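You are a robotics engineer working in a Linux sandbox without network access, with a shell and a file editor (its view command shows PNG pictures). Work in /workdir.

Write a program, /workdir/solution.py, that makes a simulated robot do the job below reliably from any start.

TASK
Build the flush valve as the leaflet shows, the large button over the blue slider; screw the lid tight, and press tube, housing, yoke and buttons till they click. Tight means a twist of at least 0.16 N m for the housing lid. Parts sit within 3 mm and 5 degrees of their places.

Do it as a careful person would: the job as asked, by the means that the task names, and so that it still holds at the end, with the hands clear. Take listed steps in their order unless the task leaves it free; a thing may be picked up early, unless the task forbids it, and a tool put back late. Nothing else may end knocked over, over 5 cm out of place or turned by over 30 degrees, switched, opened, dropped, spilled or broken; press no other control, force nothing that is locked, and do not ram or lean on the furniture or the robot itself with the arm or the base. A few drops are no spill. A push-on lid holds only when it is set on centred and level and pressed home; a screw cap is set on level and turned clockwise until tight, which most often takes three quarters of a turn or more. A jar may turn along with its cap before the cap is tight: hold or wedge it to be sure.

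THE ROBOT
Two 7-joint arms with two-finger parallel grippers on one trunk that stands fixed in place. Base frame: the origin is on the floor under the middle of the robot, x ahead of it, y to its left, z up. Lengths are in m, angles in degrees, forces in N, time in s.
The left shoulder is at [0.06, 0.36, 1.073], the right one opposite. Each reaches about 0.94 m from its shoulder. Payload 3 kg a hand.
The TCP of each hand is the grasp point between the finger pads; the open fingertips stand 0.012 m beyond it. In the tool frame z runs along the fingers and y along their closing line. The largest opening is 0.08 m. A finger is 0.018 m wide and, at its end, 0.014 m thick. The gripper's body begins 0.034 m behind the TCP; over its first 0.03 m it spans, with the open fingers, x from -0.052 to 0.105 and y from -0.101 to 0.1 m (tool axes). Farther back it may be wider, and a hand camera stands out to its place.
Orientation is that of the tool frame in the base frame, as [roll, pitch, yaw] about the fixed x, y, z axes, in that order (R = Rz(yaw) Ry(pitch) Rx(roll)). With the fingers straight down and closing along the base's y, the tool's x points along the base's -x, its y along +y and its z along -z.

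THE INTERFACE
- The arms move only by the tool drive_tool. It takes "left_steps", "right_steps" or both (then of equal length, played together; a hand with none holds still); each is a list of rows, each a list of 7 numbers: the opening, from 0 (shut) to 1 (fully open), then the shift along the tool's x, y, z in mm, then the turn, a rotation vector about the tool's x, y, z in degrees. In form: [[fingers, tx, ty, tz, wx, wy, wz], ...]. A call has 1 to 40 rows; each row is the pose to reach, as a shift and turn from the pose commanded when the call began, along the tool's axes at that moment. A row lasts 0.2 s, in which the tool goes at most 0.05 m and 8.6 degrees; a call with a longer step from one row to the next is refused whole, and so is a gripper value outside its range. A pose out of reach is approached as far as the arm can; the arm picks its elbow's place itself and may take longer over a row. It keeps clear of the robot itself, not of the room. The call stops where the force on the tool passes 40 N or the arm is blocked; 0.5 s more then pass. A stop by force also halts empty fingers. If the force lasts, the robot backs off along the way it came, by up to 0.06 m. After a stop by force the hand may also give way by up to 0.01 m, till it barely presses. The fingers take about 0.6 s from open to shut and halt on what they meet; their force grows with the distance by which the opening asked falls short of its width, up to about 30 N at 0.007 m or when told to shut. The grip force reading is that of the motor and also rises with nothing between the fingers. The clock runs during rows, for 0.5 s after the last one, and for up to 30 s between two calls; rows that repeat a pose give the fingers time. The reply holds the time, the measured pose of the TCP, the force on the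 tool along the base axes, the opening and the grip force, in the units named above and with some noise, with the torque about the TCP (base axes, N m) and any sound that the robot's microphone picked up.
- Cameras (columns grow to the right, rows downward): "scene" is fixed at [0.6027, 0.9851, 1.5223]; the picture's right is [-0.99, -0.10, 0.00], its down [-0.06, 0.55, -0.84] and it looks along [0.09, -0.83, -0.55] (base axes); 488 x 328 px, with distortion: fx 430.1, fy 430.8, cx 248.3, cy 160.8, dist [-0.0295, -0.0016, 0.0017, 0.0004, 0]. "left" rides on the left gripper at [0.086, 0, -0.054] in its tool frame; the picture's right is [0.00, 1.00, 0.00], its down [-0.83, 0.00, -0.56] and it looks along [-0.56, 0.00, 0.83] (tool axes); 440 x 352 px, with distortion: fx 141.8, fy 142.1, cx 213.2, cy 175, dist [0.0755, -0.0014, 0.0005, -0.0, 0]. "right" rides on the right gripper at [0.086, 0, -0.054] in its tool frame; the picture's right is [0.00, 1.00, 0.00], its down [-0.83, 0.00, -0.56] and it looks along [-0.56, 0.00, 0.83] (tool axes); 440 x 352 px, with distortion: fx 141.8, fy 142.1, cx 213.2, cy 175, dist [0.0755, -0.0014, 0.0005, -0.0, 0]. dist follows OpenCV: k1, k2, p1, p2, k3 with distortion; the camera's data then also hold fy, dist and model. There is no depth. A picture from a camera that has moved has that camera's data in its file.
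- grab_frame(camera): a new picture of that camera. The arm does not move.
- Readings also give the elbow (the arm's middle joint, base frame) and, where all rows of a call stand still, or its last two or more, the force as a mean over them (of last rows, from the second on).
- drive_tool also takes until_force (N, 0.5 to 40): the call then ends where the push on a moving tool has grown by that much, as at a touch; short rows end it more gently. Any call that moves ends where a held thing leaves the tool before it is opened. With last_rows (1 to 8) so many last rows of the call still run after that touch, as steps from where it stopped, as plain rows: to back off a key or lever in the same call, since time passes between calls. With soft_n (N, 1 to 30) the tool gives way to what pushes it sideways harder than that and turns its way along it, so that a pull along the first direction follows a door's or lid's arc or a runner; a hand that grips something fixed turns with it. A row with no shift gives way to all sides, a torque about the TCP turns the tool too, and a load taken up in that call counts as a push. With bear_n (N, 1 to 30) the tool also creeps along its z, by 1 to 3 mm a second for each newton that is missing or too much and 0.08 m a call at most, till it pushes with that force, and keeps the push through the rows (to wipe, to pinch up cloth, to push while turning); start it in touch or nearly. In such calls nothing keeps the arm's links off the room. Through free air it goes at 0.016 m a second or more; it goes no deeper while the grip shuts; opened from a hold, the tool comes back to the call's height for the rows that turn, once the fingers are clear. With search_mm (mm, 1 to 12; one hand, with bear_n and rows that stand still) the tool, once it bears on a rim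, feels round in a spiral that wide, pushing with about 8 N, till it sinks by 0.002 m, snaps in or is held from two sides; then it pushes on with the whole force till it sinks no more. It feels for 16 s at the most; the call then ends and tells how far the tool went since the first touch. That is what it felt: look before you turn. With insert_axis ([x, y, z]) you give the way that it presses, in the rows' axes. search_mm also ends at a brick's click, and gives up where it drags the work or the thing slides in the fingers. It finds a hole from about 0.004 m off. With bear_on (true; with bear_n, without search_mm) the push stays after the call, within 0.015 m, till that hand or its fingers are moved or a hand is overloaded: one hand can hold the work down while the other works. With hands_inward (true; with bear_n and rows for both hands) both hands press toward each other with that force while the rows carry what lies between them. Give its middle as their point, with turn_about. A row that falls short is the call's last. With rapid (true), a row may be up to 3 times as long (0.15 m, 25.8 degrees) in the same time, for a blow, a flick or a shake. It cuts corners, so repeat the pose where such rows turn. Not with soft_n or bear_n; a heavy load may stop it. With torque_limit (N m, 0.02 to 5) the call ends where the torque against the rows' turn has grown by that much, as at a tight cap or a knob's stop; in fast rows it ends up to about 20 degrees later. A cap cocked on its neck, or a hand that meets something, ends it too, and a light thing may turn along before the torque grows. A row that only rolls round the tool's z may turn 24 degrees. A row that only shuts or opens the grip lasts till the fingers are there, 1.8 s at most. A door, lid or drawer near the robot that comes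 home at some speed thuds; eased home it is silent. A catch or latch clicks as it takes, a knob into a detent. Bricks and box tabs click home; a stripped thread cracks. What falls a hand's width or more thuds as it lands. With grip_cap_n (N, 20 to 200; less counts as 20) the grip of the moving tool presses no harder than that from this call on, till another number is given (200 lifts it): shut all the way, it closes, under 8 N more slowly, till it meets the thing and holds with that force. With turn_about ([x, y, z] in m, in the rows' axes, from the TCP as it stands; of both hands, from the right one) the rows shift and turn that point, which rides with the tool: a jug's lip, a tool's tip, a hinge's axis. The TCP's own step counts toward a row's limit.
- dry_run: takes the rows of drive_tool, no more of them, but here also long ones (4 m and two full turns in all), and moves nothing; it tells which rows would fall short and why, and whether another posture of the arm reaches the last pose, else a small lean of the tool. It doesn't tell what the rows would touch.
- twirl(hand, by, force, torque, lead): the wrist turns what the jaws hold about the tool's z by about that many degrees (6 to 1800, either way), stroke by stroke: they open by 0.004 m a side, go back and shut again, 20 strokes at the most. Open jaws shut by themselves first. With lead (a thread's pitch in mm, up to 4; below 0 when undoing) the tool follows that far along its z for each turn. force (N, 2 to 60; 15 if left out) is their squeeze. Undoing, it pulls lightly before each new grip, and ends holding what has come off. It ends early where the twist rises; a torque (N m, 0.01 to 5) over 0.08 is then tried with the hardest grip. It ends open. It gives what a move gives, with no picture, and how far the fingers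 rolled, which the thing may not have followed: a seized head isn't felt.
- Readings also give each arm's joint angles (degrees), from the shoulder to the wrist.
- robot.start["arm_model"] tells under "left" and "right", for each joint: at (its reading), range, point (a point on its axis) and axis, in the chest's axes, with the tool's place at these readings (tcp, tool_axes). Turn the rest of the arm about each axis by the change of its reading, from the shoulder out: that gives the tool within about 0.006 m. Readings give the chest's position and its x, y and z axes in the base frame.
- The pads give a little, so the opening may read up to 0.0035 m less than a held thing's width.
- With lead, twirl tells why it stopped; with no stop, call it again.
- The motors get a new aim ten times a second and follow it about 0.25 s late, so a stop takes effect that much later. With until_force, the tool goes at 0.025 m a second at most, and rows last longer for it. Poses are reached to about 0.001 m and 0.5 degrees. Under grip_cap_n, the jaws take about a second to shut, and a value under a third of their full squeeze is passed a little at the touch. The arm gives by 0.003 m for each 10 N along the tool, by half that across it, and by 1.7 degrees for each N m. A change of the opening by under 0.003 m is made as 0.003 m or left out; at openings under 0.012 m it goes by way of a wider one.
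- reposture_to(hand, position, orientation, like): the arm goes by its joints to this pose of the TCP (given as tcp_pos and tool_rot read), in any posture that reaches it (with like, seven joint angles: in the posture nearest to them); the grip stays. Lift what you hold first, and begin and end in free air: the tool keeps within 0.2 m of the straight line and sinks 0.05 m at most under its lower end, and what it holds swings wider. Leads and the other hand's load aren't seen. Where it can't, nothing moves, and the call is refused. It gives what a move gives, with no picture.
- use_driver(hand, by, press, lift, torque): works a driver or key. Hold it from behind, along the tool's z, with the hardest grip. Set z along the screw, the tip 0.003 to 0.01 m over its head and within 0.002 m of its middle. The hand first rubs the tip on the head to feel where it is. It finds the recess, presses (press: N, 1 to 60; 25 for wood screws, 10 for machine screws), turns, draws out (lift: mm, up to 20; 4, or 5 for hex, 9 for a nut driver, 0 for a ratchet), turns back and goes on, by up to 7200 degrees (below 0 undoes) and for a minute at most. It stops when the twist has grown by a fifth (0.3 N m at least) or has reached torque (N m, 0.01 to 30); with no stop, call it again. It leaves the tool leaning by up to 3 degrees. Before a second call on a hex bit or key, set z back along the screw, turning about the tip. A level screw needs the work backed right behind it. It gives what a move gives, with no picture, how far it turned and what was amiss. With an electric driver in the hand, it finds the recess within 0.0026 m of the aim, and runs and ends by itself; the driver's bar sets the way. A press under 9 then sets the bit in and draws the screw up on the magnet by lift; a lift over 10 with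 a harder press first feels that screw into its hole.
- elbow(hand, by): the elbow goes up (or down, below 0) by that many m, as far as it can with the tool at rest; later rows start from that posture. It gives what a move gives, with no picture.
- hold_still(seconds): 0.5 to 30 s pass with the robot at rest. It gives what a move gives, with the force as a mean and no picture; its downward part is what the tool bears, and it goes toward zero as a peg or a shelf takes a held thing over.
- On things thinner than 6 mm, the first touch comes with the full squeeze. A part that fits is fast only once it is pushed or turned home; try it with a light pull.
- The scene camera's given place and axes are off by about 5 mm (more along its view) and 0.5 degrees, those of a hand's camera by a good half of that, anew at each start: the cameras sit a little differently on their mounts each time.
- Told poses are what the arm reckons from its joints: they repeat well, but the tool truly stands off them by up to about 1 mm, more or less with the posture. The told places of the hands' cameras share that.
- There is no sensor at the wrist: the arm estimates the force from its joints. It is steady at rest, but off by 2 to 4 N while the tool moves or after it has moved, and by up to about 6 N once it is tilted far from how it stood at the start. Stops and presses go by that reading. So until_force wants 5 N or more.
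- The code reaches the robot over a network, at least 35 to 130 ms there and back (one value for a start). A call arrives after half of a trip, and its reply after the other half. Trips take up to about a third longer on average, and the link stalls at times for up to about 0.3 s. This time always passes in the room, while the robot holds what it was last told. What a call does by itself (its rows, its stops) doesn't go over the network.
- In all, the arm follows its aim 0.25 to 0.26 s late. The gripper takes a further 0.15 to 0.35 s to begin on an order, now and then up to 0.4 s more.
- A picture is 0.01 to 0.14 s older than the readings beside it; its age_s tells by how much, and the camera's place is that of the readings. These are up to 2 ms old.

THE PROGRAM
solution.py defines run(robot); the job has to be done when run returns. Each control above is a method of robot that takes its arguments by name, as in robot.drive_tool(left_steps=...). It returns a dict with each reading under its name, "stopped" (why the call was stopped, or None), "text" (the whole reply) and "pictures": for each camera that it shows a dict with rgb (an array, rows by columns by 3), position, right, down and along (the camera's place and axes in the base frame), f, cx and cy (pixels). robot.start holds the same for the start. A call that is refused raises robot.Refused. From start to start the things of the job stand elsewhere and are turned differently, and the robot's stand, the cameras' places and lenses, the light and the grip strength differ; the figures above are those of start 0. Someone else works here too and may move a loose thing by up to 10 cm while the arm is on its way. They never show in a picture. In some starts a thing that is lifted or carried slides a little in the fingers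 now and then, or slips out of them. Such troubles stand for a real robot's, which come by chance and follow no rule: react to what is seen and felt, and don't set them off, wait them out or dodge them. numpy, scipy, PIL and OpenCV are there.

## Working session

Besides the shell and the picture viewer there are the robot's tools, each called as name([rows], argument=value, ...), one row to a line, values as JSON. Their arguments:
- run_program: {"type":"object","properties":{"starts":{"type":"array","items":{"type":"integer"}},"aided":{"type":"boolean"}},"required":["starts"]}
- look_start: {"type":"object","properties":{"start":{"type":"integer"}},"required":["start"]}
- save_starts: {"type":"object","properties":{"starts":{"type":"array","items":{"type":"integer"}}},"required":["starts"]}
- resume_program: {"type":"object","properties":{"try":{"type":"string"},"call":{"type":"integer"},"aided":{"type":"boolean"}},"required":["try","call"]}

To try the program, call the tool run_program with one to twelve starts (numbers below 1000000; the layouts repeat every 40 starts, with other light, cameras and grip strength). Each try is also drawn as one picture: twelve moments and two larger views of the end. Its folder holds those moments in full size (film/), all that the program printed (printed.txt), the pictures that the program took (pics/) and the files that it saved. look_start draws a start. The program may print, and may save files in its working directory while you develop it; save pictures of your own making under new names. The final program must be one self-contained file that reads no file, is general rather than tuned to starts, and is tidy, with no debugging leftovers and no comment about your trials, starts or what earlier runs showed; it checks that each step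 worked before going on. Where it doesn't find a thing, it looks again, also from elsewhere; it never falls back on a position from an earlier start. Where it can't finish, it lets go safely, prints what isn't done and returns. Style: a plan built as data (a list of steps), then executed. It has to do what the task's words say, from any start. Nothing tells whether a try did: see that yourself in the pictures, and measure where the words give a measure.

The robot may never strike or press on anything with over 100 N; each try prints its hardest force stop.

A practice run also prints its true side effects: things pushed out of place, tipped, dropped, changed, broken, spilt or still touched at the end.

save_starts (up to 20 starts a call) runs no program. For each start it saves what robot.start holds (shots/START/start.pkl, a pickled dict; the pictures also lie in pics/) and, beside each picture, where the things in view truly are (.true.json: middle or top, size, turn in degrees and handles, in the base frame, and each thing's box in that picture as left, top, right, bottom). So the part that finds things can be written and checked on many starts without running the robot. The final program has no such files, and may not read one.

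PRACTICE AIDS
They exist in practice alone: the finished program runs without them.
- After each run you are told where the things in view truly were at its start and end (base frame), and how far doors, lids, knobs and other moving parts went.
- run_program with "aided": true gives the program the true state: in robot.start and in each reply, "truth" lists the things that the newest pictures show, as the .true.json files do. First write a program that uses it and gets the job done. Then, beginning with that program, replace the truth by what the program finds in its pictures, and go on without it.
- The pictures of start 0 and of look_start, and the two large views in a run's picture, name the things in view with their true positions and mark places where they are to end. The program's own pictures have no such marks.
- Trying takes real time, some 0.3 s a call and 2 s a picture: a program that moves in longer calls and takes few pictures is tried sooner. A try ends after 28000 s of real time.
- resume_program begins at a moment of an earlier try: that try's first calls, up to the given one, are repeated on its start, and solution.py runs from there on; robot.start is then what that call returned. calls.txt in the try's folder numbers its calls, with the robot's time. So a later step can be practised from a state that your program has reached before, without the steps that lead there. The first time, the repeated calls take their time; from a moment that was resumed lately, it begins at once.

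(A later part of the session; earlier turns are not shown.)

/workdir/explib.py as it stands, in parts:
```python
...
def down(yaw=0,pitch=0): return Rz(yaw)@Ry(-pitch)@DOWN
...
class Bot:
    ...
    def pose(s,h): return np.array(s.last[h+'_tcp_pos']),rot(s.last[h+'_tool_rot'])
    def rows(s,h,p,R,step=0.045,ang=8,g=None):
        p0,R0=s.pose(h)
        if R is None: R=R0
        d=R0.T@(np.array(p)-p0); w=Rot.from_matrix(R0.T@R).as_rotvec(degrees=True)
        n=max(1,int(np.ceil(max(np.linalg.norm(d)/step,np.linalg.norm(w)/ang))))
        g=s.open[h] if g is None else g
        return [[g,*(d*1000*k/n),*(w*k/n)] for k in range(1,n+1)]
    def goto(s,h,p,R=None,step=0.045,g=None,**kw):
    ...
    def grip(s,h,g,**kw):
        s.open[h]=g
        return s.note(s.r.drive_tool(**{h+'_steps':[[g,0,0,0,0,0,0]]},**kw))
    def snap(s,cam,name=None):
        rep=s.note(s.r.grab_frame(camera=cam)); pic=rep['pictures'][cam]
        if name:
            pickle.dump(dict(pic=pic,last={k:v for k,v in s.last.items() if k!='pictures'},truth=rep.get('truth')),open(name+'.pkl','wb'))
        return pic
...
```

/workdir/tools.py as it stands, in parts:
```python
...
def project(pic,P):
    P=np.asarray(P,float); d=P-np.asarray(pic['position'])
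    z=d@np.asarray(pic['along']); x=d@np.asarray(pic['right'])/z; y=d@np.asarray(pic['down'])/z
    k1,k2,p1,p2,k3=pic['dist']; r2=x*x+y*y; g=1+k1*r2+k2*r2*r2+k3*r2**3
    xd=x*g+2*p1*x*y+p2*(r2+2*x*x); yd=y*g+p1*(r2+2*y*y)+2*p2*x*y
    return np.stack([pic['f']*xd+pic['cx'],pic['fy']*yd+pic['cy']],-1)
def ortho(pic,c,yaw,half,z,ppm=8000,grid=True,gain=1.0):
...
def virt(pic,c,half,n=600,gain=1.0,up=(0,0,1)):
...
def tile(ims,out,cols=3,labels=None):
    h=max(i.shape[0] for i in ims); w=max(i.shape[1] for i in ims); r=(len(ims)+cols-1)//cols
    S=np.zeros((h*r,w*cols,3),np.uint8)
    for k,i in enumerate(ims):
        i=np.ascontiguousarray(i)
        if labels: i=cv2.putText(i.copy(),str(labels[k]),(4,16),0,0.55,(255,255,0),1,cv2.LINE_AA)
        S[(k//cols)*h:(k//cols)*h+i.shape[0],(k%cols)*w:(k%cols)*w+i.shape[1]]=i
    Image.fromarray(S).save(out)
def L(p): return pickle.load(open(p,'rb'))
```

View /workdir/tmp/a.png

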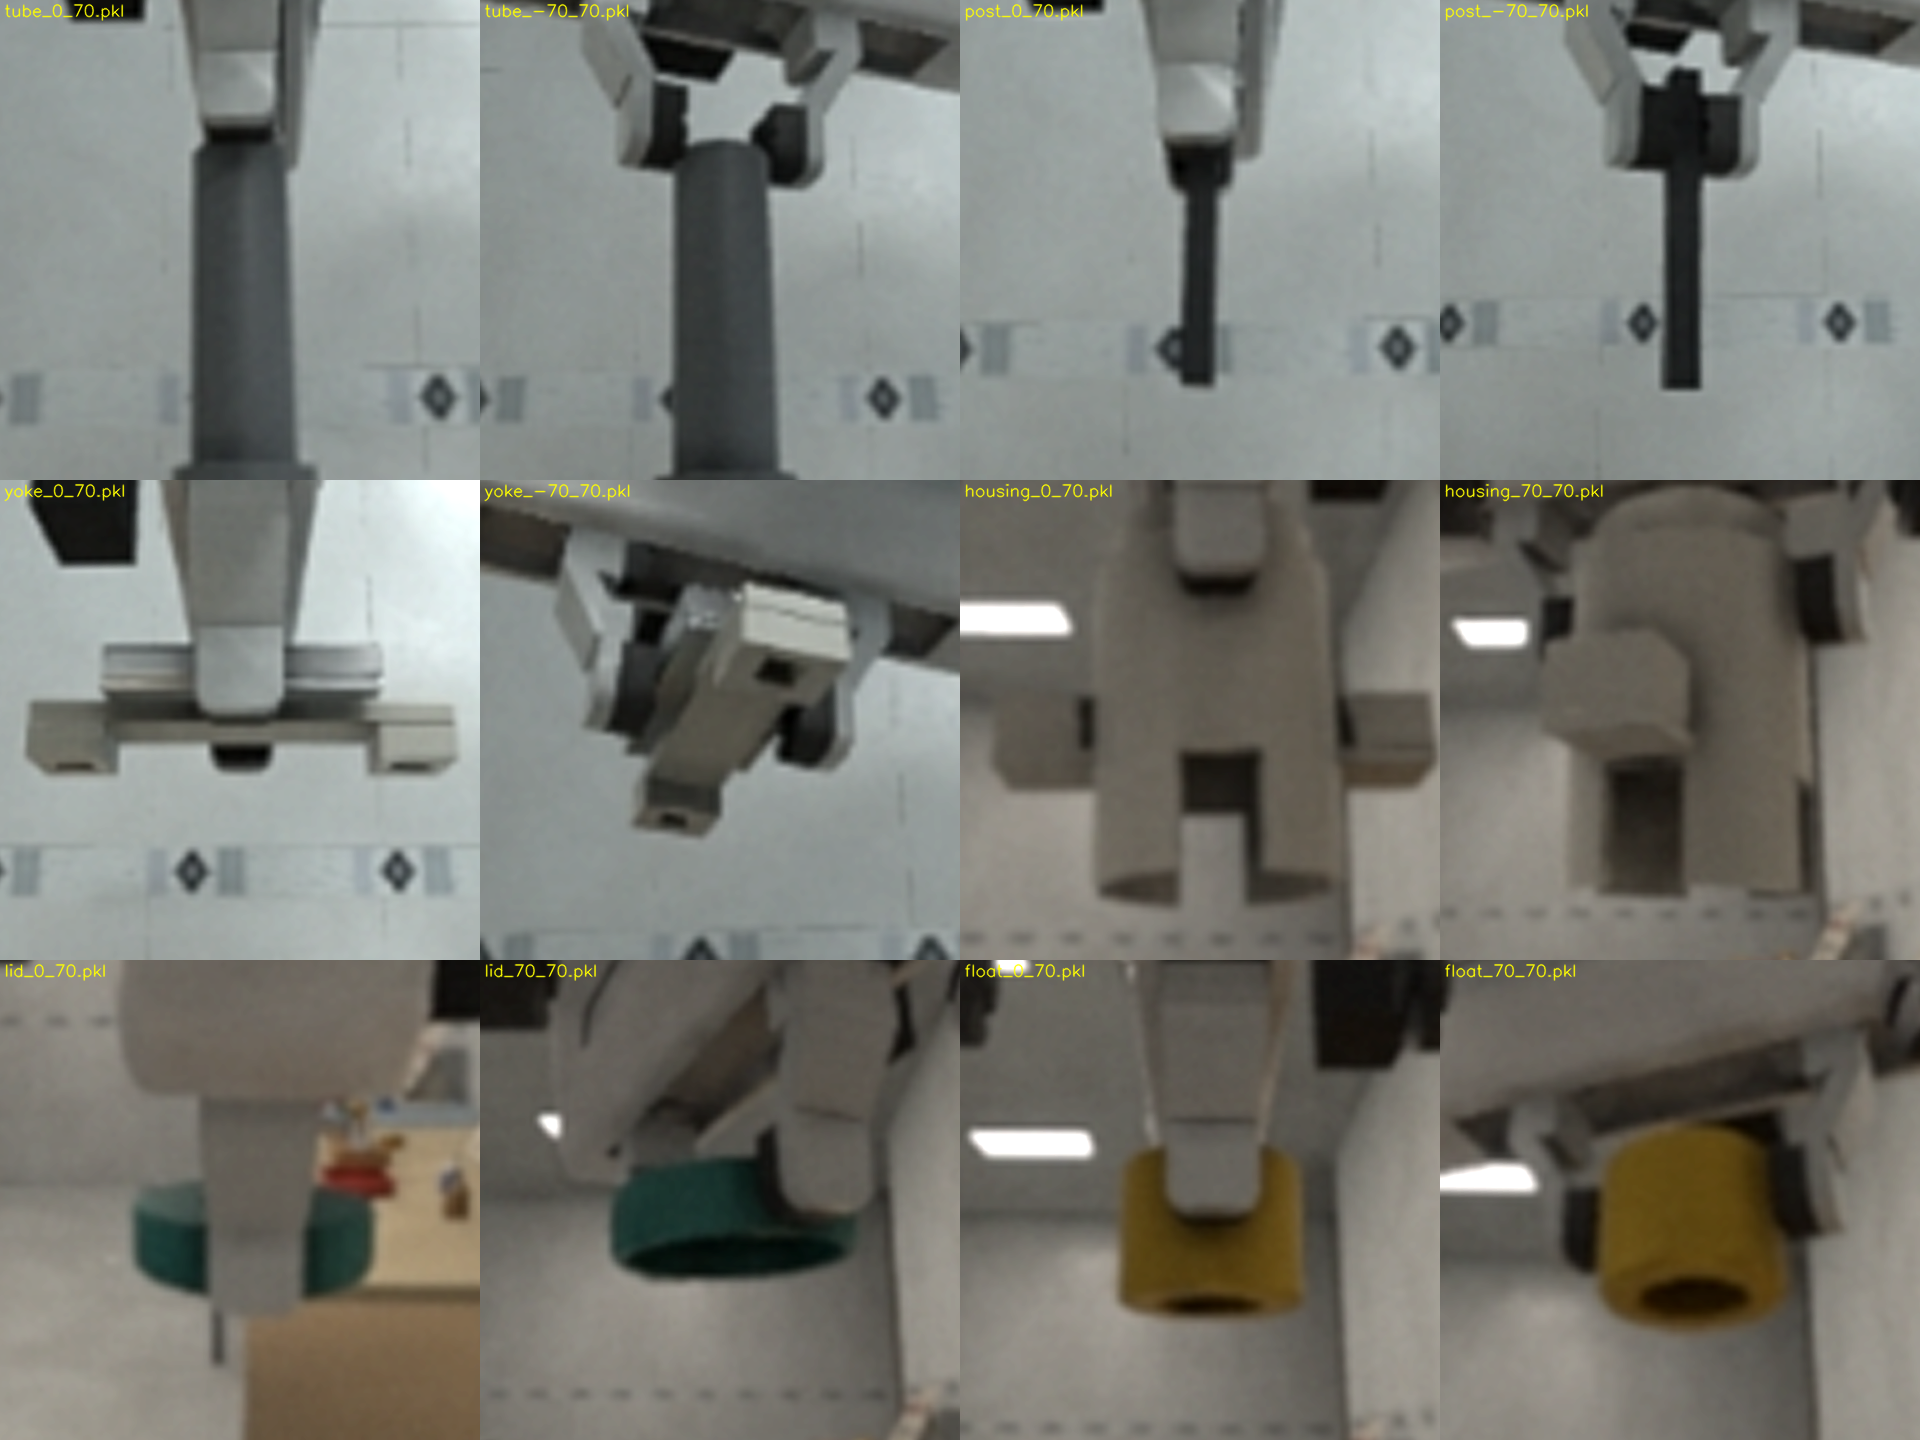

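```bash
cd /workdir; cat > meas.py <<'E'
import numpy as np, cv2, glob
from tools import *
from scipy.optimize import least_squares
from scipy.spatial.transform import Rotation as Rot
def corr(pic,c):
    A=np.array([pic['right'],pic['down'],pic['along']]).T
    B=A@Rot.from_rotvec(c[3:6]).as_matrix()
    return {**pic,'position':np.asarray(pic['position'])+A@c[:3],'right':B[:,0],'down':B[:,1],'along':B[:,2]}
def ring(r,z,a0=0,a1=360,n=60,c=(0,0)):
    a=np.radians(np.linspace(a0,a1,n,endpoint=False))
    return np.stack([c[0]+r*np.cos(a),c[1]+r*np.sin(a),z+0*a],1),np.stack([-np.sin(a),np.cos(a),0*a],1)
def seg(a,b,n=10):
    a=np.array(a,float);b=np.array(b,float);t=np.linspace(0.12,0.88,n)[:,None]
    return a+(b-a)*t,np.tile((b-a)/np.linalg.norm(b-a),(n,1))
def rect(cx,cy,sx,sy,z,n=10):
    c=[(cx-sx/2,cy-sy/2,z),(cx+sx/2,cy-sy/2,z),(cx+sx/2,cy+sy/2,z),(cx-sx/2,cy+sy/2,z)]
    return cat([seg(c[i],c[(i+1)%4],n) for i in range(4)])
def cat(l): return np.concatenate([x[0] for x in l]),np.concatenate([x[1] for x in l])
def place(m,x,y,yaw,z=0.74):
    R=Rot.from_euler('z',yaw,degrees=True).as_matrix()
    return m[0]@R.T+[x,y,z],m[1]@R.T
def edges(pic,P,T,w):
    uv=project(pic,P); t=project(pic,P+T*1e-4)-uv; t/=np.linalg.norm(t,axis=1)[:,None]; n=np.stack([-t[:,1],t[:,0]],1)
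    s=np.arange(-w-1,w+1.01,0.25)
    im=cv2.GaussianBlur(pic['rgb'].astype(np.float32),(0,0),0.6)
    prof=0
    for k in(-1,0,1):
        q=(uv[:,None]+n[:,None]*s[None,:,None]+t[:,None]*k).astype(np.float32)
        prof=prof+cv2.remap(im,q[...,0],q[...,1],cv2.INTER_CUBIC)/3
    g=np.linalg.norm(prof[:,4:]-prof[:,:-4],axis=2); s=s[2:-2]
    i=np.clip(np.argmax(g*np.exp(-0.5*(s/w)**2),1),1,len(s)-2); r=np.arange(len(i))
    for _ in range(3): i=np.clip(i+(g[r,i+1]>g[r,i])-1*(g[r,i-1]>g[r,i]),1,len(s)-2)
    a,b,c=g[r,i-1],g[r,i],g[r,i+1]
    d=s[i]+0.25*np.clip(0.5*(a-c)/(a-2*b+c-1e-9),-1,1)
    ok=(b>5)&(b>=a)&(b>=c)&(uv[:,0]>3)&(uv[:,0]<436)&(uv[:,1]>3)&(uv[:,1]<310)
    return uv+n*d[:,None],n,ok*np.minimum(1,b/15)
def fit(items,p0,free,ws=(6,4,3,2,1.5,1.5),verbose=True):
    p=dict(p0)
    def cam(pic,p): return corr(pic,np.array([p[f'c{i}'] for i in range(6)]))
    for w in ws:
        obs=[edges(cam(pic,p),*m(p),w) for pic,m in items]
        def res(x):
            q={**p,**dict(zip(free,x))}
            return np.concatenate([((project(cam(pic,q),m(q)[0])-o[0])*o[1]).sum(1)*o[2] for (pic,m),o in zip(items,obs)])
        sol=least_squares(res,[p[k] for k in free],loss='cauchy',f_scale=max(0.3,w/5),x_scale='jac')
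        p.update(zip(free,sol.x))
    if verbose: print('med',np.median(np.abs(sol.fun[sol.fun!=0])).round(3),{k:round(p[k]*(1 if 'yaw' in k else 1000),2) for k in free})
    return p
def overlay(pic,m,c,half,n=500,gain=1.3):
    s=4; im=cv2.resize(np.clip(pic['rgb']*gain,0,255).astype(np.uint8),None,fx=s,fy=s,interpolation=cv2.INTER_CUBIC)
    for u in project(pic,m[0]): cv2.circle(im,(int((u[0]+.5)*s),int((u[1]+.5)*s)),1,(255,0,255),-1)
    return virt({**pic,'rgb':im,'f':pic['f']*s,'fy':pic['fy']*s,'cx':(pic['cx']+.5)*s-.5,'cy':(pic['cy']+.5)*s-.5},c,half,n)
E
cat > m1.py <<'E'
from meas import *
G=lambda t:[L(f)['pic'] for f in sorted(glob.glob(f'runs/004_start5/{t}_*.pkl'))]
p=dict(c0=0,c1=0,c2=0,c3=0,c4=0,c5=0,lx=.728,ly=-.246,lyaw=-69,ld=.006,lr=.004,sx=.724,sy=-.065,sr=.016,sz=.034,gx=.557,gy=-.225,gyaw=-100,ga=.02,gb=.026,gh=.009,mx=.663,my=-.323,lz=.018)
large=lambda p:place(cat([ring(p['lr'],p['lz'],c=(p['ld'],0),n=24),ring(p['lr'],p['lz'],c=(-p['ld'],0),n=24)]),p['lx'],p['ly'],p['lyaw'])
small=lambda p:place(ring(p['lr'],p['lz'],n=24),p['mx'],p['my'],0)
seat=lambda p:place(ring(p['sr'],p['sz']),p['sx'],p['sy'],0)
sl=lambda p:place(rect(0,0,p['ga'],p['gb'],.024),p['gx'],p['gy'],p['gyaw'])
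C=[f'c{i}' for i in range(6)]
it=[(x,large) for x in G('large')]+[(x,small) for x in G('small')]+[(x,sl) for x in G('slider')]
p=fit(it,p,C[:3]+['lx','ly','mx','my','gx','gy'],ws=(8,8,6,6,4))
p=fit(it,p,C+['lx','ly','lyaw','ld','lr','mx','my','gx','gy','gyaw','ga','gb'],ws=(4,3,2))
p=fit([(x,seat) for x in G('seat')],p,['sx','sy','sr','sz'],ws=(8,6,4,3,2))
it+=[(x,seat) for x in G('seat')]
p=fit(it,p,C+['lx','ly','lyaw','ld','lr','mx','my','gx','gy','gyaw','ga','gb','sx','sy','sr','sz'],ws=(3,2))
c=np.array([p[k] for k in C]); pickle.dump(p,open('tmp/cal5r.pkl','wb'))
S=G('seat'); Y=G('yoke')
ims=[ortho(corr(S[i],c),[p['sx'],p['sy']],-110,0.05,0.74+z,ppm=6000,gain=1.3) for i,z in [(1,p['sz']),(1,.043),(3,.043)]]
ims+=[ortho(corr(Y[i],c),[.706,-.463],-67,0.055,0.74+z,ppm=5450,gain=1.3) for i,z in [(1,.025),(3,.025),(5,.025)]]
tile(ims,'tmp/a.png',3)
E
python3 m1.py
```

```text
med 0.253 {'c0': np.float64(0.68), 'c1': np.float64(-0.91), 'c2': np.float64(4.19), 'lx': np.float64(727.73), 'ly': np.float64(-245.9), 'mx': np.float64(662.74), 'my': np.float64(-322.71), 'gx': np.float64(556.54), 'gy': np.float64(-225.1)}
med 0.176 {'c0': np.float64(2.7), 'c1': np.float64(-1.09), 'c2': np.float64(4.28), 'c3': np.float64(-1.75), 'c4': np.float64(-26.35), 'c5': np.float64(-18.68), 'lx': np.float64(727.74), 'ly': np.float64(-245.87), 'lyaw': np.float64(-69.0), 'ld': np.float64(6.01), 'lr': np.float64(4.01), 'mx': np.float64(662.76), 'my': np.float64(-322.71), 'gx': np.float64(556.55), 'gy': np.float64(-225.09), 'gyaw': np.float64(-99.76), 'ga': np.float64(19.37), 'gb': np.float64(25.8)}
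med 0.435 {'sx': np.float64(723.46), 'sy': np.float64(-65.19), 'sr': np.float64(17.85), 'sz': np.float64(33.84)}
med 0.221 {'c0': np.float64(0.75), 'c1': np.float64(-1.25), 'c2': np.float64(4.1), 'c3': np.float64(-2.91), 'c4': np.float64(-0.69), 'c5': np.float64(-2.09), 'lx': np.float64(727.79), 'ly': np.float64(-245.98), 'lyaw': np.float64(-69.04), 'ld': np.float64(6.01), 'lr': np.float64(4.02), 'mx': np.float64(662.6), 'my': np.float64(-322.74), 'gx': np.float64(556.38), 'gy': np.float64(-225.08), 'gyaw': np.float64(-99.55), 'ga': np.float64(19.39), 'gb': np.float64(25.79), 'sx': np.float64(723.44), 'sy': np.float64(-65.17), 'sr': np.float64(17.91), 'sz': np.float64(33.52)}
```

View /workdir/tmp/a.png

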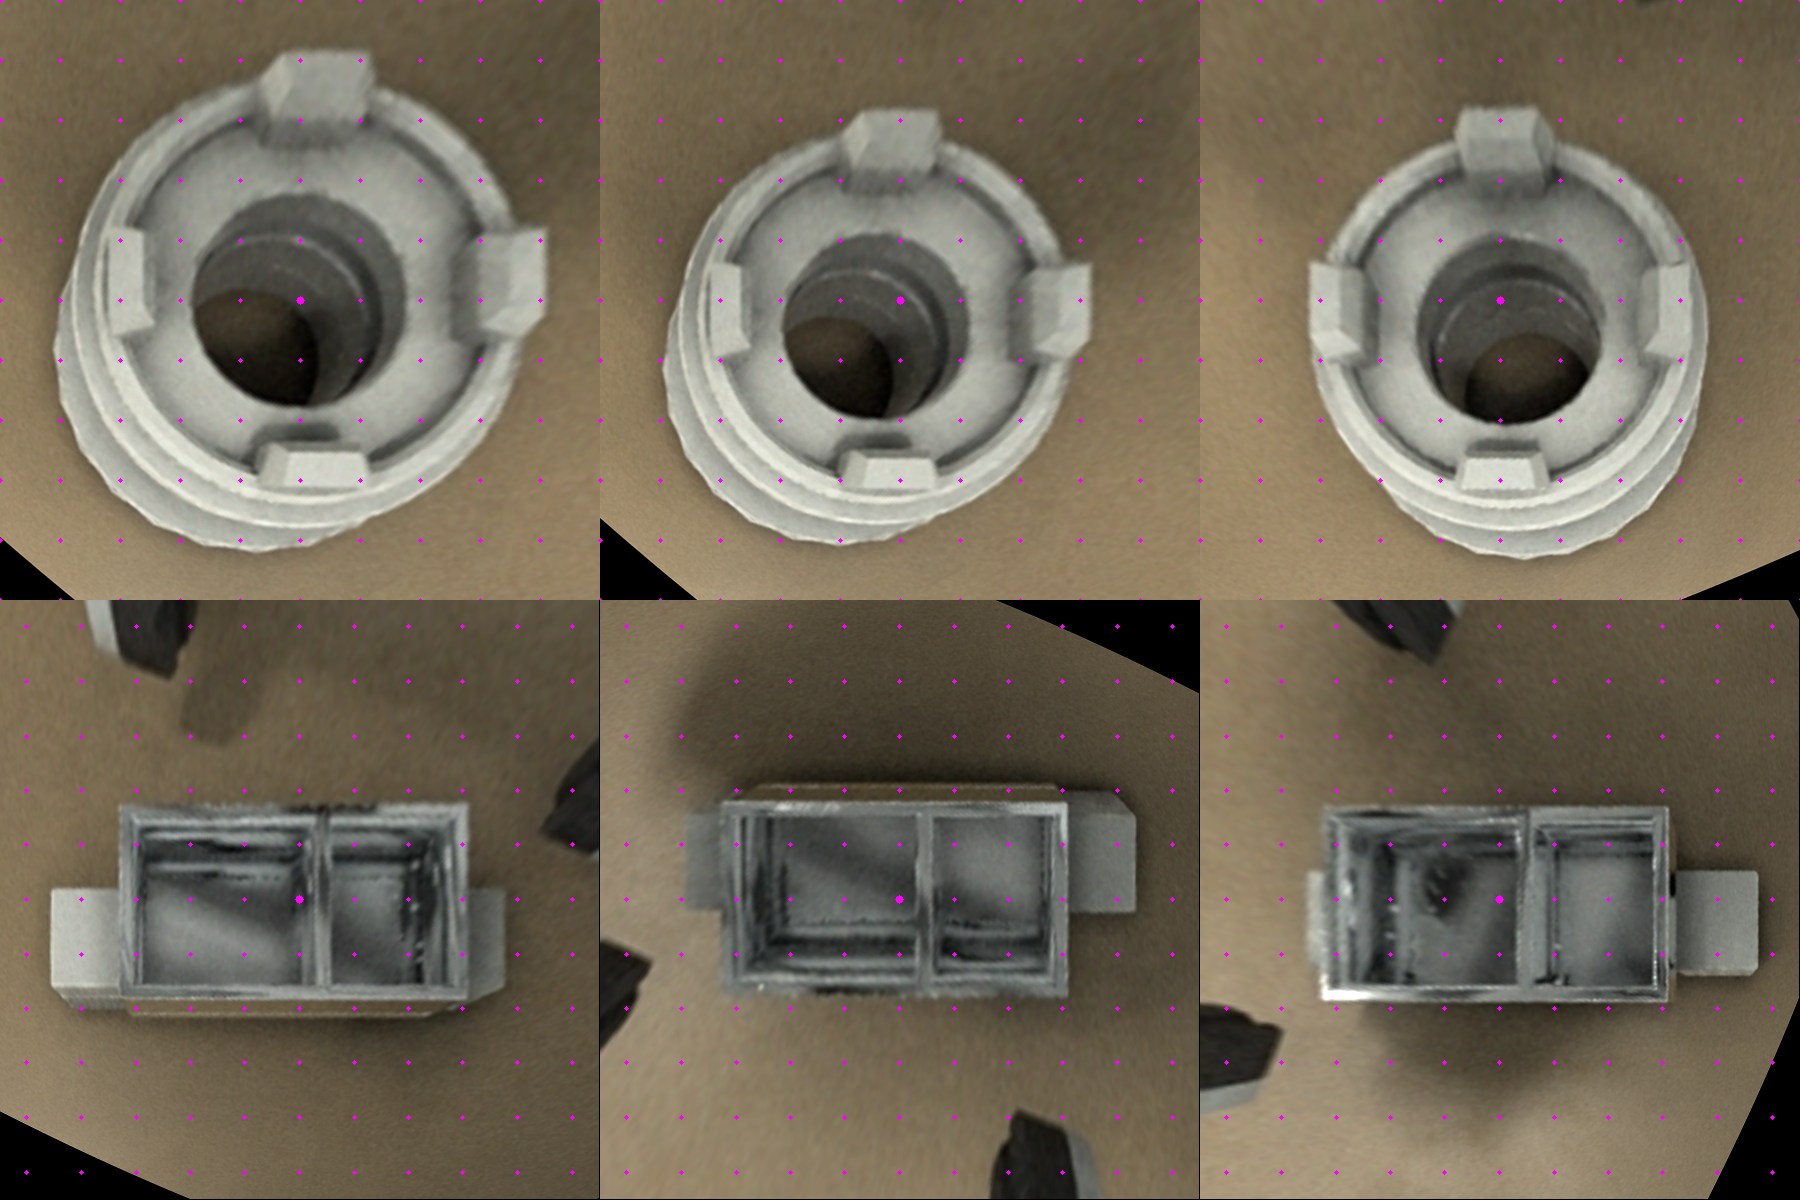

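```bash
cd /workdir; sed -i "s/round(p\[k\]\*(1 if 'yaw' in k else 1000),2)/round(float(p[k])*(1 if 'yaw' in k else 1000),2)/" meas.py; cat > m2.py <<'E'
from meas import *
G=lambda t:[L(f)['pic'] for f in sorted(glob.glob(f'runs/004_start5/{t}_*.pkl'))]
p=L('tmp/cal5r.pkl'); C=[f'c{i}' for i in range(6)]; c=np.array([p[k] for k in C])
def rot4(m): return cat([place(m,0,0,a,0) for a in (0,90,180,270)])
p.update(syaw=-110,t0=.0255,t1=.0315,tw=.011,tz=.043,r2=.036,z2=.0335,r3=.033,z3=.0365,r4=.0295)
teeth=lambda p:place(rot4(rect((p['t0']+p['t1'])/2,0,p['t1']-p['t0'],p['tw'],p['tz'],5)),p['sx'],p['sy'],p['syaw'])
S=G('seat')
p=fit([(x,teeth) for x in S],p,['syaw','t0','t1','tw'],ws=(2,2,1.5))
ims=[]
# unwrapped radial profiles: for each view and azimuth, radius of edges on the plane z=33.5
m=lambda p:cat([teeth(p)]+[place(ring(r,z,n=90),p['sx'],p['sy'],0) for r,z in [(.018,.0335),(.0295,.0335),(.033,.0365),(.036,.0335),(.044,.010)]])
for i in (1,3,4): ims.append(overlay(corr(S[i],c),m(p),[p['sx'],p['sy'],.77],.05,640))
Y=G('yoke')
p.update(yx=.7057,yy=-.463,yyaw=-67,ya=.063,yb=.0355,yz=.025,fo=.05,fw=.022,fz=.012,dx=.0045)
fr=lambda p:place(rect(0,0,p['ya'],p['yb'],p['yz'],20),p['yx'],p['yy'],p['yyaw'])
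p=fit([(x,fr) for x in Y],p,['yx','yy','yyaw','ya','yb','yz'],ws=(3,2,1.5))
def feet(p):
    l=[]
    for s in(-1,1):
        l+=[seg((s*p['fo'],-p['fw']/2,p['fz']),(s*p['fo'],p['fw']/2,p['fz']))]+[seg((s*p['fo'],k*p['fw']/2,p['fz']),(s*.04,k*p['fw']/2,p['fz']),5) for k in(-1,1)]
    return place(cat(l),p['yx'],p['yy'],p['yyaw'])
p=fit([(x,feet) for x in Y],p,['fo','fw','fz'],ws=(5,4,3,2,1.5))
for i in (1,3,5): ims.append(overlay(corr(Y[i],c),cat([fr(p),feet(p)]),[p['yx'],p['yy'],.755],.055,640))
p.update(la=.032,lb=.029,ma=.021,mb=.029,myaw=-65)
p=fit([(x,lambda p:place(rect(0,0,p['la'],p['lb'],.0175),p['lx'],p['ly'],p['lyaw'])) for x in G('large')],p,['la','lb'],ws=(2,1.5))
p=fit([(x,lambda p:place(rect(0,0,p['ma'],p['mb'],.0175),p['mx'],p['my'],p['myaw'])) for x in G('small')],p,['ma','mb','myaw'],ws=(2,1.5))
# housing with the left camera
H=G('hous'); q=dict(c0=0,c1=0,c2=0,c3=0,c4=0,c5=0,hx=.7,hy=.146,hyaw=-72,ro=.026,ri=.0235,hz=.09,lo=.0505,lw=.022,lz=.048,px=.04,pw=.009)
rim=lambda p:place(ring(p['ro'],p['hz'],n=90),p['hx'],p['hy'],0)
q=fit([(x,rim) for x in H],q,['hx','hy','ro','c0','c1','c2'],ws=(8,8,6,4,3,2))
def lug(p):
    l=[]
    for s in(-1,1):
        l+=[seg((s*p['lo'],-p['lw']/2,p['lz']),(s*p['lo'],p['lw']/2,p['lz']))]+[seg((s*p['lo'],k*p['lw']/2,p['lz']),(s*.04,k*p['lw']/2,p['lz']),5) for k in(-1,1)]
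    return place(cat(l),p['hx'],p['hy'],p['hyaw'])
q=fit([(x,lug) for x in H],q,['lo','lw','lz','hyaw'],ws=(5,4,3,2,1.5))
hole=lambda p:place(cat([rect(s*p['px'],0,p['pw'],p['pw'],p['lz'],5) for s in(-1,1)]),p['hx'],p['hy'],p['hyaw'])
q=fit([(x,hole) for x in H[1::2]],q,['px','pw'],ws=(2,1.5))
q=fit([(x,lambda p:cat([rim(p),lug(p)])) for x in H],q,['hx','hy','ro','c0','c1','c2','c3','c4','c5','lo','lw','lz','hyaw'],ws=(2,1.5))
cl=np.array([q[k] for k in C])
for i in (1,3,5): ims.append(overlay(corr(H[i],cl),cat([rim(q),lug(q),hole(q),place(ring(.029,.076,n=90),q['hx'],q['hy'],0)]),[q['hx'],q['hy'],.80],.055,640))
tile(ims,'tmp/a.png',3)
E
python3 m2.py
```

```text
med 0.328 {'syaw': -110.3, 't0': 26.55, 't1': 31.6, 'tw': 11.41}
med 0.331 {'yx': 705.68, 'yy': -463.46, 'yyaw': -66.9, 'ya': 61.55, 'yb': 36.04, 'yz': 24.71}
med 0.326 {'fo': 48.8, 'fw': 22.19, 'fz': 13.48}
med 0.248 {'la': 30.96, 'lb': 27.86}
med 0.35 {'ma': 19.53, 'mb': 27.74, 'myaw': -65.13}
med 0.629 {'hx': 701.24, 'hy': 145.02, 'ro': 23.99, 'c0': 0.45, 'c1': -1.87, 'c2': 3.87}
med 0.418 {'lo': 50.21, 'lw': 21.81, 'lz': 44.5, 'hyaw': -70.15}
med 0.413 {'px': 40.73, 'pw': 8.71}
med 0.39 {'hx': 701.32, 'hy': 144.6, 'ro': 23.96, 'c0': 0.85, 'c1': -1.14, 'c2': 4.24, 'c3': 7.2, 'c4': -4.43, 'c5': -1.59, 'lo': 50.56, 'lw': 21.89, 'lz': 44.22, 'hyaw': -70.26}
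```

View /workdir/tmp/a.png

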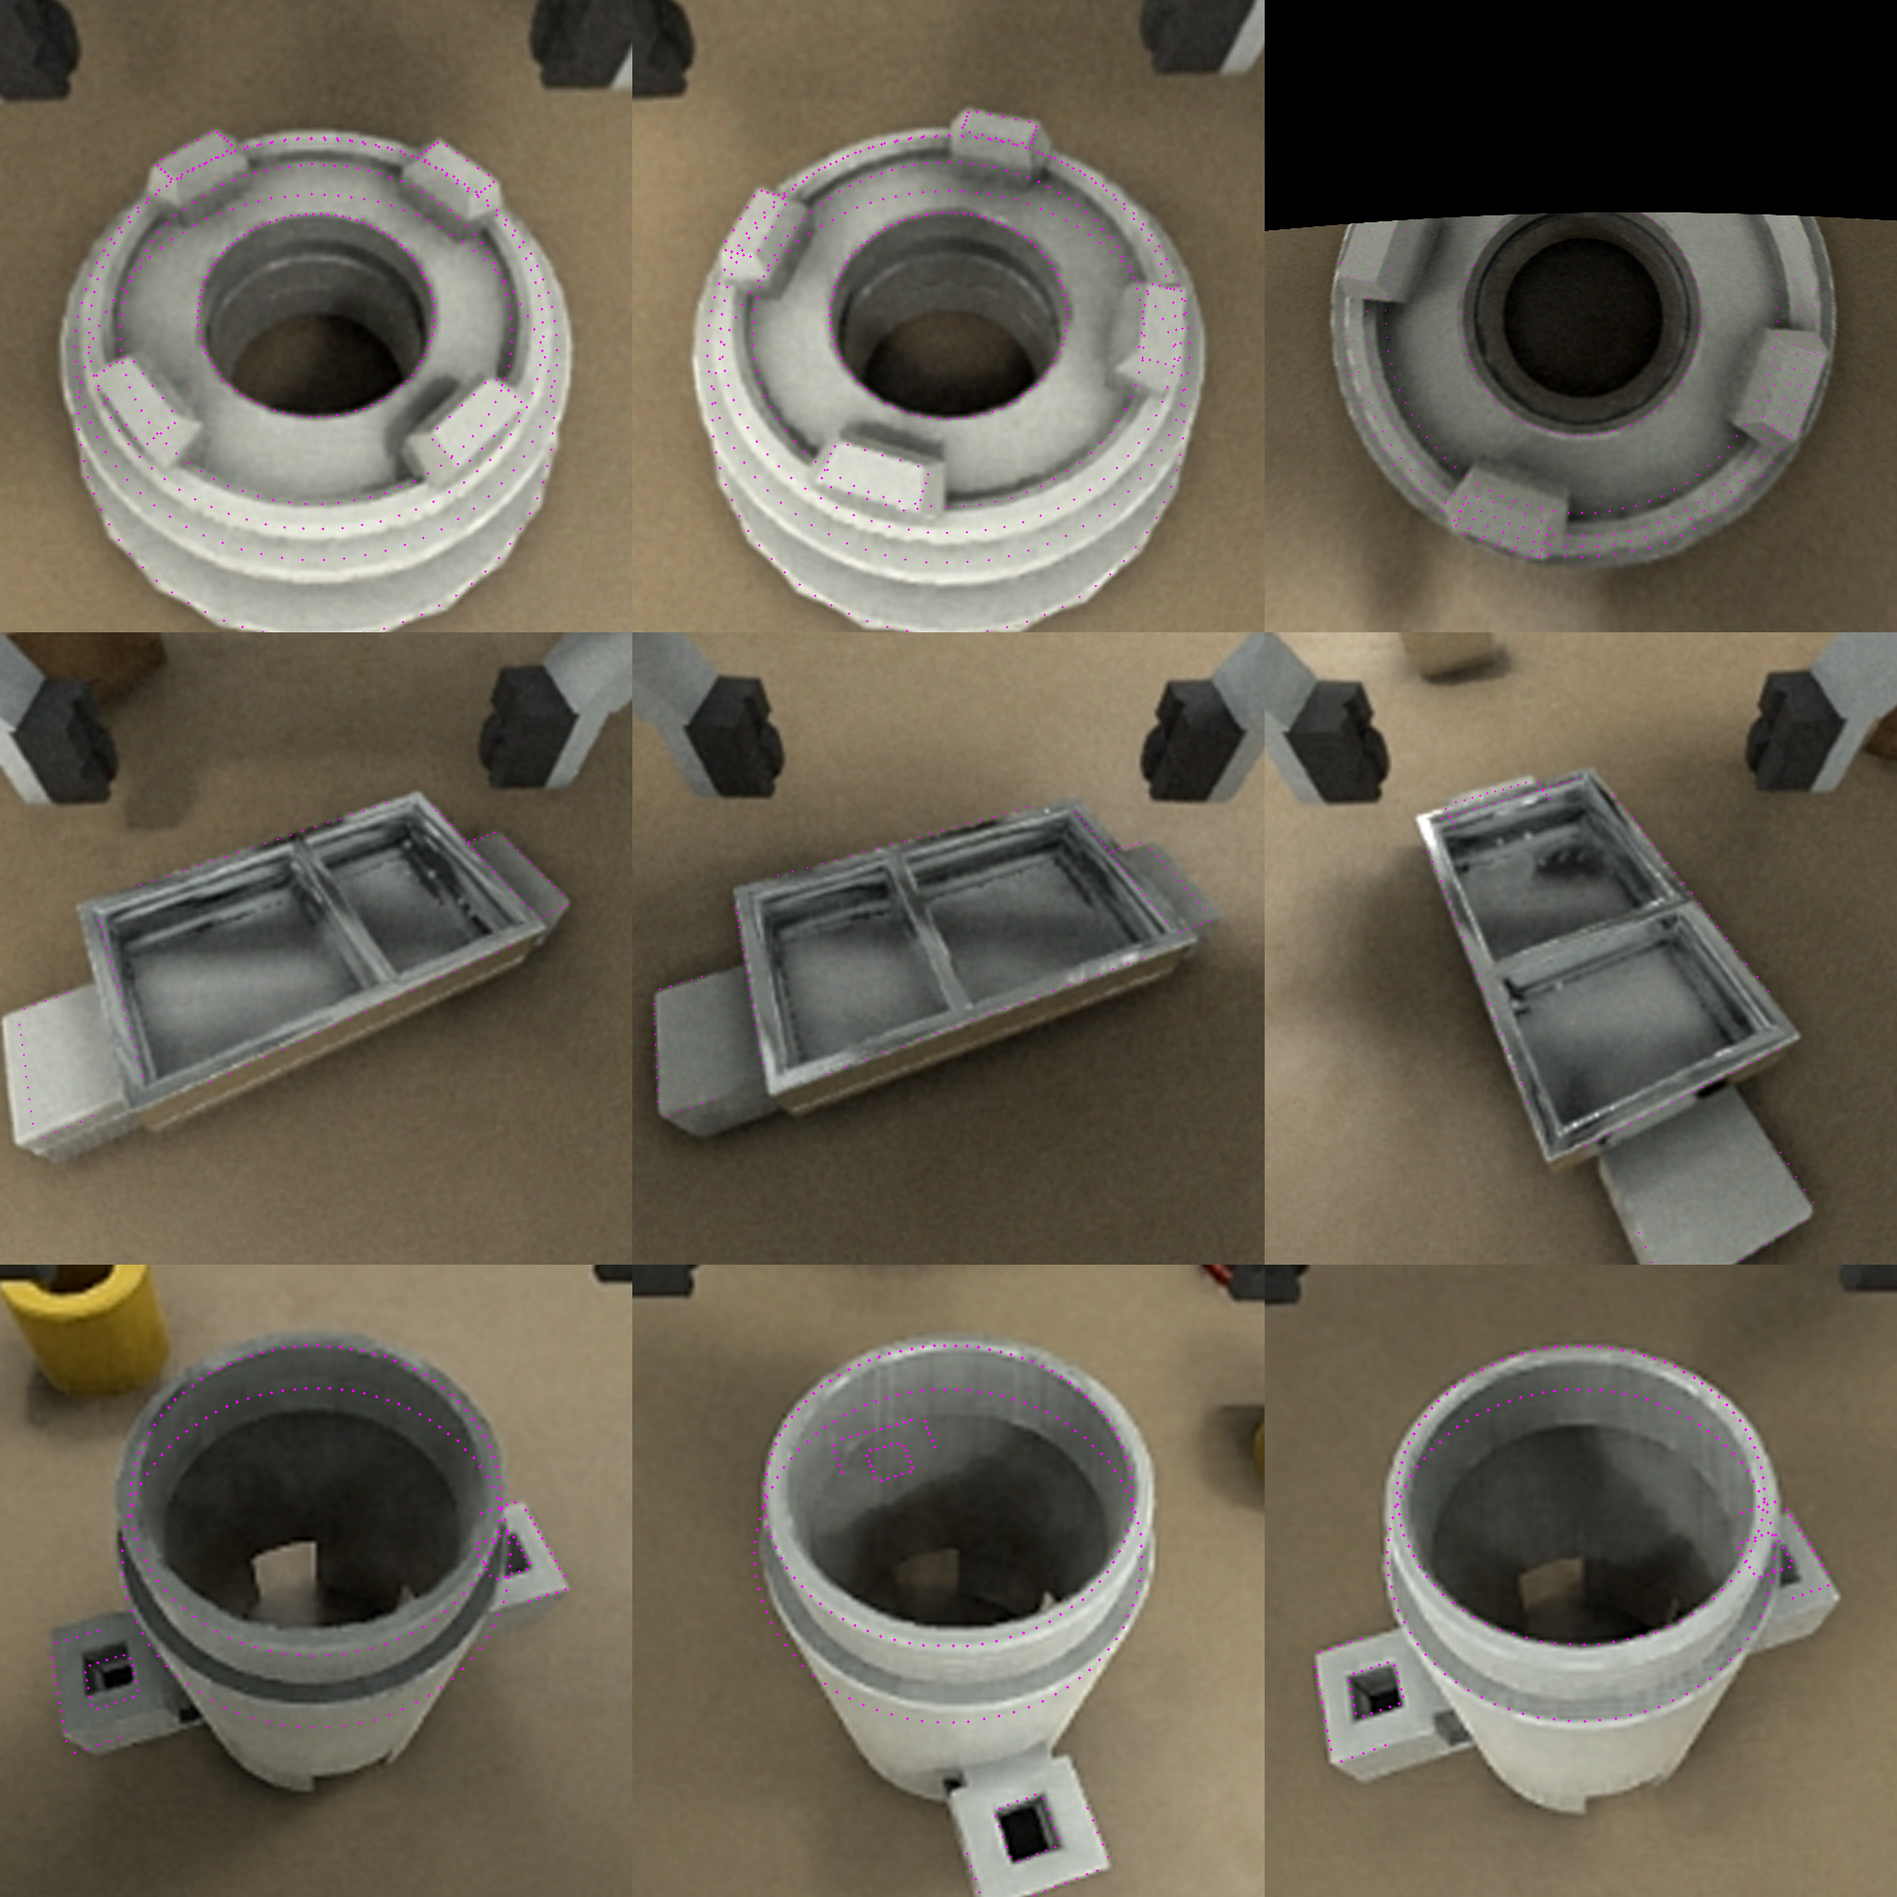

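```bash
cd /workdir; cat >> explib.py <<'E'
def short(r,h):
    extra=[l for l in r['text'].split('\n') if not l.startswith(('clock','left_','right_','chest','left joints','right joints'))]
    return f"p={r[h+'_tcp_pos']} rot={r[h+'_tool_rot']} F={r[h+'_wrist_force']} T={r[h+'_wrist_torque']} w={r[h+'_grip_width']} gf={r[h+'_grip_force']} {extra}"
class Ex(Bot):
    def __init__(s,robot):
        super().__init__(robot); s.T={}; s.upd(robot.start.get('truth'))
    def upd(s,tr):
        d={}
        for t in tr or []: d.setdefault(t['name'],[]).append(t)
        s.T.update(d)
    def note(s,rep):
        super().note(rep); s.upd(rep.get('truth')); return rep
    def C(s,n,k=0): return np.array(s.T[n][k]['centre'])
    def Y(s,n,k=0): return s.T[n][k]['yaw']
    def show(s,*names):
        for n in names:
            for t in s.T.get(n,[]): print('   ',n,t['centre'],t['yaw'],t['tilt'],t['foot_top_z'])
    def up(s,h,z=0.93):
        p,_=s.pose(h)
        if z>p[2]+0.002: s.goto(h,[p[0],p[1],z])
    def over(s,h,c,yaw,z=0.93,g=None,pitch=0):
        s.up(h,z); return s.goto(h,[c[0],c[1],z],down(yaw,pitch),g=g)
    def fine(s,h,p,R,n=3):
        for i in range(n):
            s.goto(h,p,R); e=np.array(p)-s.pose(h)[0]
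            if np.abs(e).max()<0.00015: break
        print('   fine',i,np.round(e*1000,1),np.round(Rot.from_matrix(s.pose(h)[1].T@R).as_rotvec(degrees=True),2))
    def lower(s,h,dz,until=6,step=0.003,**kw):
        p,R=s.pose(h); r=s.note(s.r.drive_tool(**{h+'_steps':[[float(x) for x in q] for q in s.rows(h,p-[0,0,dz],R,step)]},until_force=until,**kw))
        print('  lower',short(r,h)); return r
    def bear(s,h,n,rows=6,**kw):
        r=s.note(s.r.drive_tool(**{h+'_steps':[[s.open[h],0,0,0,0,0,0]]*rows},bear_n=n,**kw)); print('  bear',n,short(r,h)); return r
    def pick(s,h,c,z,yaw,g0,g1=0,tag=None,zs=0.93):
        s.over(h,c,yaw,zs,g0); s.goto(h,[c[0],c[1],z+0.04])
        if tag: s.snap(h,tag+'_above')
        s.fine(h,[c[0],c[1],z],down(yaw))
        r=s.grip(h,g1); print('pick',tag,short(r,h))
        if tag: s.snap(h,tag+'_held')
        s.goto(h,[c[0],c[1],z+0.03],step=0.01); r=s.goto(h,[c[0],c[1],zs]); print('  lifted',r[h+'_grip_width'],r[h+'_grip_force'])
        if tag: s.snap(h,tag+'_lifted')
    def views(s,h,c,z,yaws,tag,off=0.03):
        for yaw in yaws:
            R=down(yaw); p=np.array([c[0],c[1],z])-R@np.array([off,0,0])
            s.goto(h,p,R); s.snap(h,f'{tag}_v{yaw}')
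    def park(s,h):
        s.up(h,0.97); s.goto(h,[0.5,0.33 if h=='left' else -0.36,1.0],down(-45 if h=='left' else 45))
E
cat > e4.py <<'E'
def run(robot):
    b=Ex(robot); b.snap('scene'); b.park('right'); b.snap('scene')
    S=b.C('valve seat'); sy=b.Y('valve seat')
    c=b.C('valve seal'); b.over('left',c,0,g=1)
    b.views('left',c,0.80,[0,-90,-180,-90],'seal')
    b.pick('left',c,0.7585,sy+45,0.55,0.32,'seal')
    b.over('left',S,sy+45); b.fine('left',[S[0],S[1],0.81],down(sy+45)); b.snap('left','seal_pre')
    b.lower('left',0.025); b.snap('left','seal_down'); b.show('valve seal','valve seat')
    b.grip('left',0.42); b.up('left',0.85); b.snap('left','seal_done'); b.show('valve seal','valve seat'); b.park('left')
    c=b.C('lift tube'); b.over('right',c,0,g=1)
    b.views('right',c,0.88,[0,90,180,90],'tube')
    b.pick('right',c,0.835,0,0.55,0,'tube',zs=0.95); b.show('lift tube')
    b.over('right',S,0,0.95); b.snap('right','tube_pre'); b.show('lift tube','valve seal')
    b.fine('right',[S[0],S[1],0.875],down(0)); b.snap('right','tube_pre2'); b.show('lift tube')
    b.lower('right',0.025); b.snap('right','tube_down'); b.show('lift tube','valve seal')
    for n in (8,14,20): b.bear('right',n)
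    b.snap('right','tube_down2'); b.show('lift tube','valve seal','valve seat')
    b.grip('right',0.55); b.up('right',0.93); b.snap('right','tube_done'); b.show('lift tube','valve seal','valve seat'); b.park('right')
E
cat explib.py e4.py > solution.py
```

```text
(no output)
```

run_program(starts=[2], aided=true)

```text
start 2: the program ran to its end; ended at 89 s after 74 calls; force stops 0; side effects: none; picture: runs/006_start2/film.png
truly, at the start (base frame, m): valve seat middle [0.687, -0.066, 0.761], turned -89.0 degrees; valve seal middle [0.606, 0.05, 0.748], turned -57.0 degrees; ring float middle [0.69, 0.191, 0.757], turned -74.0 degrees; guide post middle [0.788, -0.308, 0.788], turned -102.0 degrees; level slider middle [0.694, -0.166, 0.752], turned -70.0 degrees; guide post middle [0.776, -0.36, 0.788], turned -102.0 degrees; level slider middle [0.609, -0.202, 0.752], turned -71.0 degrees; lift tube middle [0.801, -0.247, 0.804], turned -102.0 degrees; valve housing middle [0.688, 0.056, 0.785], turned -89.0 degrees; housing lid middle [0.808, 0.183, 0.748], turned -110.0 degrees; button yoke middle [0.598, -0.432, 0.752], turned -87.0 degrees; large push button middle [0.772, -0.112, 0.749], turned -67.0 degrees; small push button middle [0.644, -0.325, 0.749], turned -87.0 degrees; post stand middle [0.789, -0.304, 0.754], turned -102.0 degrees
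truly, at the end (base frame, m): valve seat middle [0.688, -0.065, 0.761], turned -90.0 degrees; valve seal middle [0.688, -0.065, 0.782], turned -59.0 degrees; ring float middle [0.69, 0.191, 0.757], turned -74.0 degrees; guide post middle [0.788, -0.308, 0.788], turned -102.0 degrees; level slider middle [0.694, -0.166, 0.752], turned -70.0 degrees; guide post middle [0.776, -0.36, 0.788], turned -102.0 degrees; level slider middle [0.609, -0.202, 0.752], turned -71.0 degrees; lift tube middle [0.688, -0.065, 0.826], turned -102.0 degrees; valve housing middle [0.703, 0.033, 0.785], turned -72.0 degrees; housing lid middle [0.808, 0.183, 0.748], turned -110.0 degrees; button yoke middle [0.598, -0.432, 0.752], turned -87.0 degrees; large push button middle [0.772, -0.112, 0.749], turned -67.0 degrees; small push button middle [0.644, -0.325, 0.749], turned -87.0 degrees; post stand middle [0.789, -0.304, 0.754], turned -102.0 degrees
6056, 0.05, 0.759] rot=[180.0, 0.2, 136.0] F=[-1.2, 0.9, 0.4] T=[-0.07, -0.08, -0.08] w=0.0246 gf=2.6 ['stopped in row 1 (left hand): the held thing left the tool; the commanded pose is now the measured one']
  lifted 0.0246 2.9
   fine 2 [ 0.3 -0.3  1.1] [-0.  0.  0.]
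  lower p=[0.6876, -0.0657, 0.792] rot=[-180.0, 0.0, 136.0] F=[0.4, 2.2, -0.2] T=[-0.3, 0.07, -0.01] w=0.0249 gf=3.2 ["stopped in row 9 (left hand): the force on the tool changed by as much as was asked; the commanded pose now lies on the row's line, as far along as the tool got"]
    valve seal [0.687, -0.066, 0.782] -59.0 0 [0.774, 0.791]
    valve seat [0.687, -0.066, 0.761] -90.0 0 [0.74, 0.783]
    valve seal [0.687, -0.066, 0.782] -59.0 0 [0.774, 0.79]
    valve seat [0.687, -0.066, 0.761] -90.0 0 [0.74, 0.783]
   fine 2 [ 0.3 -0.1 -0.1] [-0.   0.1 -0.2]
pick tube p=[0.8014, -0.247, 0.835] rot=[-180.0, 0.1, 179.8] F=[-1.2, -0.6, 0.0] T=[0.07, -0.17, 0.09] w=0.0231 gf=34.0 []
  lifted 0.0231 34.0
    lift tube [0.801, -0.248, 0.919] -102.0 0 [0.871, 0.967]
    lift tube [0.686, -0.066, 0.919] -102.0 0 [0.871, 0.967]
    valve seal [0.687, -0.066, 0.782] -59.0 0 [0.774, 0.79]
   fine 2 [ 0.  -0.3 -1.1] [ 0.1 -0.   0.2]
    lift tube [0.687, -0.066, 0.845] -102.0 0 [0.797, 0.893]
  lower p=[0.6869, -0.0655, 0.8584] rot=[179.9, 0.0, -179.8] F=[-1.4, -0.2, 0.5] T=[-0.06, -0.21, 0.1] w=0.0231 gf=34.1 ["stopped in row 8 (right hand): the force on the tool changed by as much as was asked; the commanded pose now lies on the row's line, as far along as the tool got"]
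    lift tube [0.687, -0.066, 0.827] -102.0 0 [0.779, 0.875]
    valve seal [0.687, -0.066, 0.782] -59.0 0 [0.774, 0.79]
  bear 8 p=[0.6877, -0.0653, 0.8583] rot=[179.8, 0.0, -179.8] F=[-3.1, -0.3, 7.5] T=[-0.13, -0.1, 0.1] w=0.0231 gf=34.0 []
  bear 14 p=[0.6882, -0.065, 0.8581] rot=[179.9, 0.1, -179.8] F=[-3.9, -1.7, 14.9] T=[-0.21, 0.05, 0.07] w=0.0231 gf=34.1 []
  bear 20 p=[0.6885, -0.065, 0.8574] rot=[179.9, 0.2, -179.8] F=[-6.2, -2.9, 20.2] T=[-0.19, 0.05, 0.09] w=0.0231 gf=34.3 ['heard: snap']
    lift tube [0.688, -0.065, 0.826] -102.0 0 [0.778, 0.874]
    valve seal [0.688, -0.065, 0.782] -59.0 0 [0.774, 0.79]
    valve seat [0.688, -0.065, 0.761] -90.0 0 [0.74, 0.783]
goto right [ 0.6886 -0.0649  0.93  ] stopped None err [0.0017 0.0004 0.0116]
    lift tube [0.688, -0.065, 0.826] -102.0 0 [0.778, 0.874]
    valve seal [0.688, -0.065, 0.782] -59.0 0 [0.774, 0.79]
    valve seat [0.688, -0.065, 0.761] -90.0 0 [0.74, 0.783]
```

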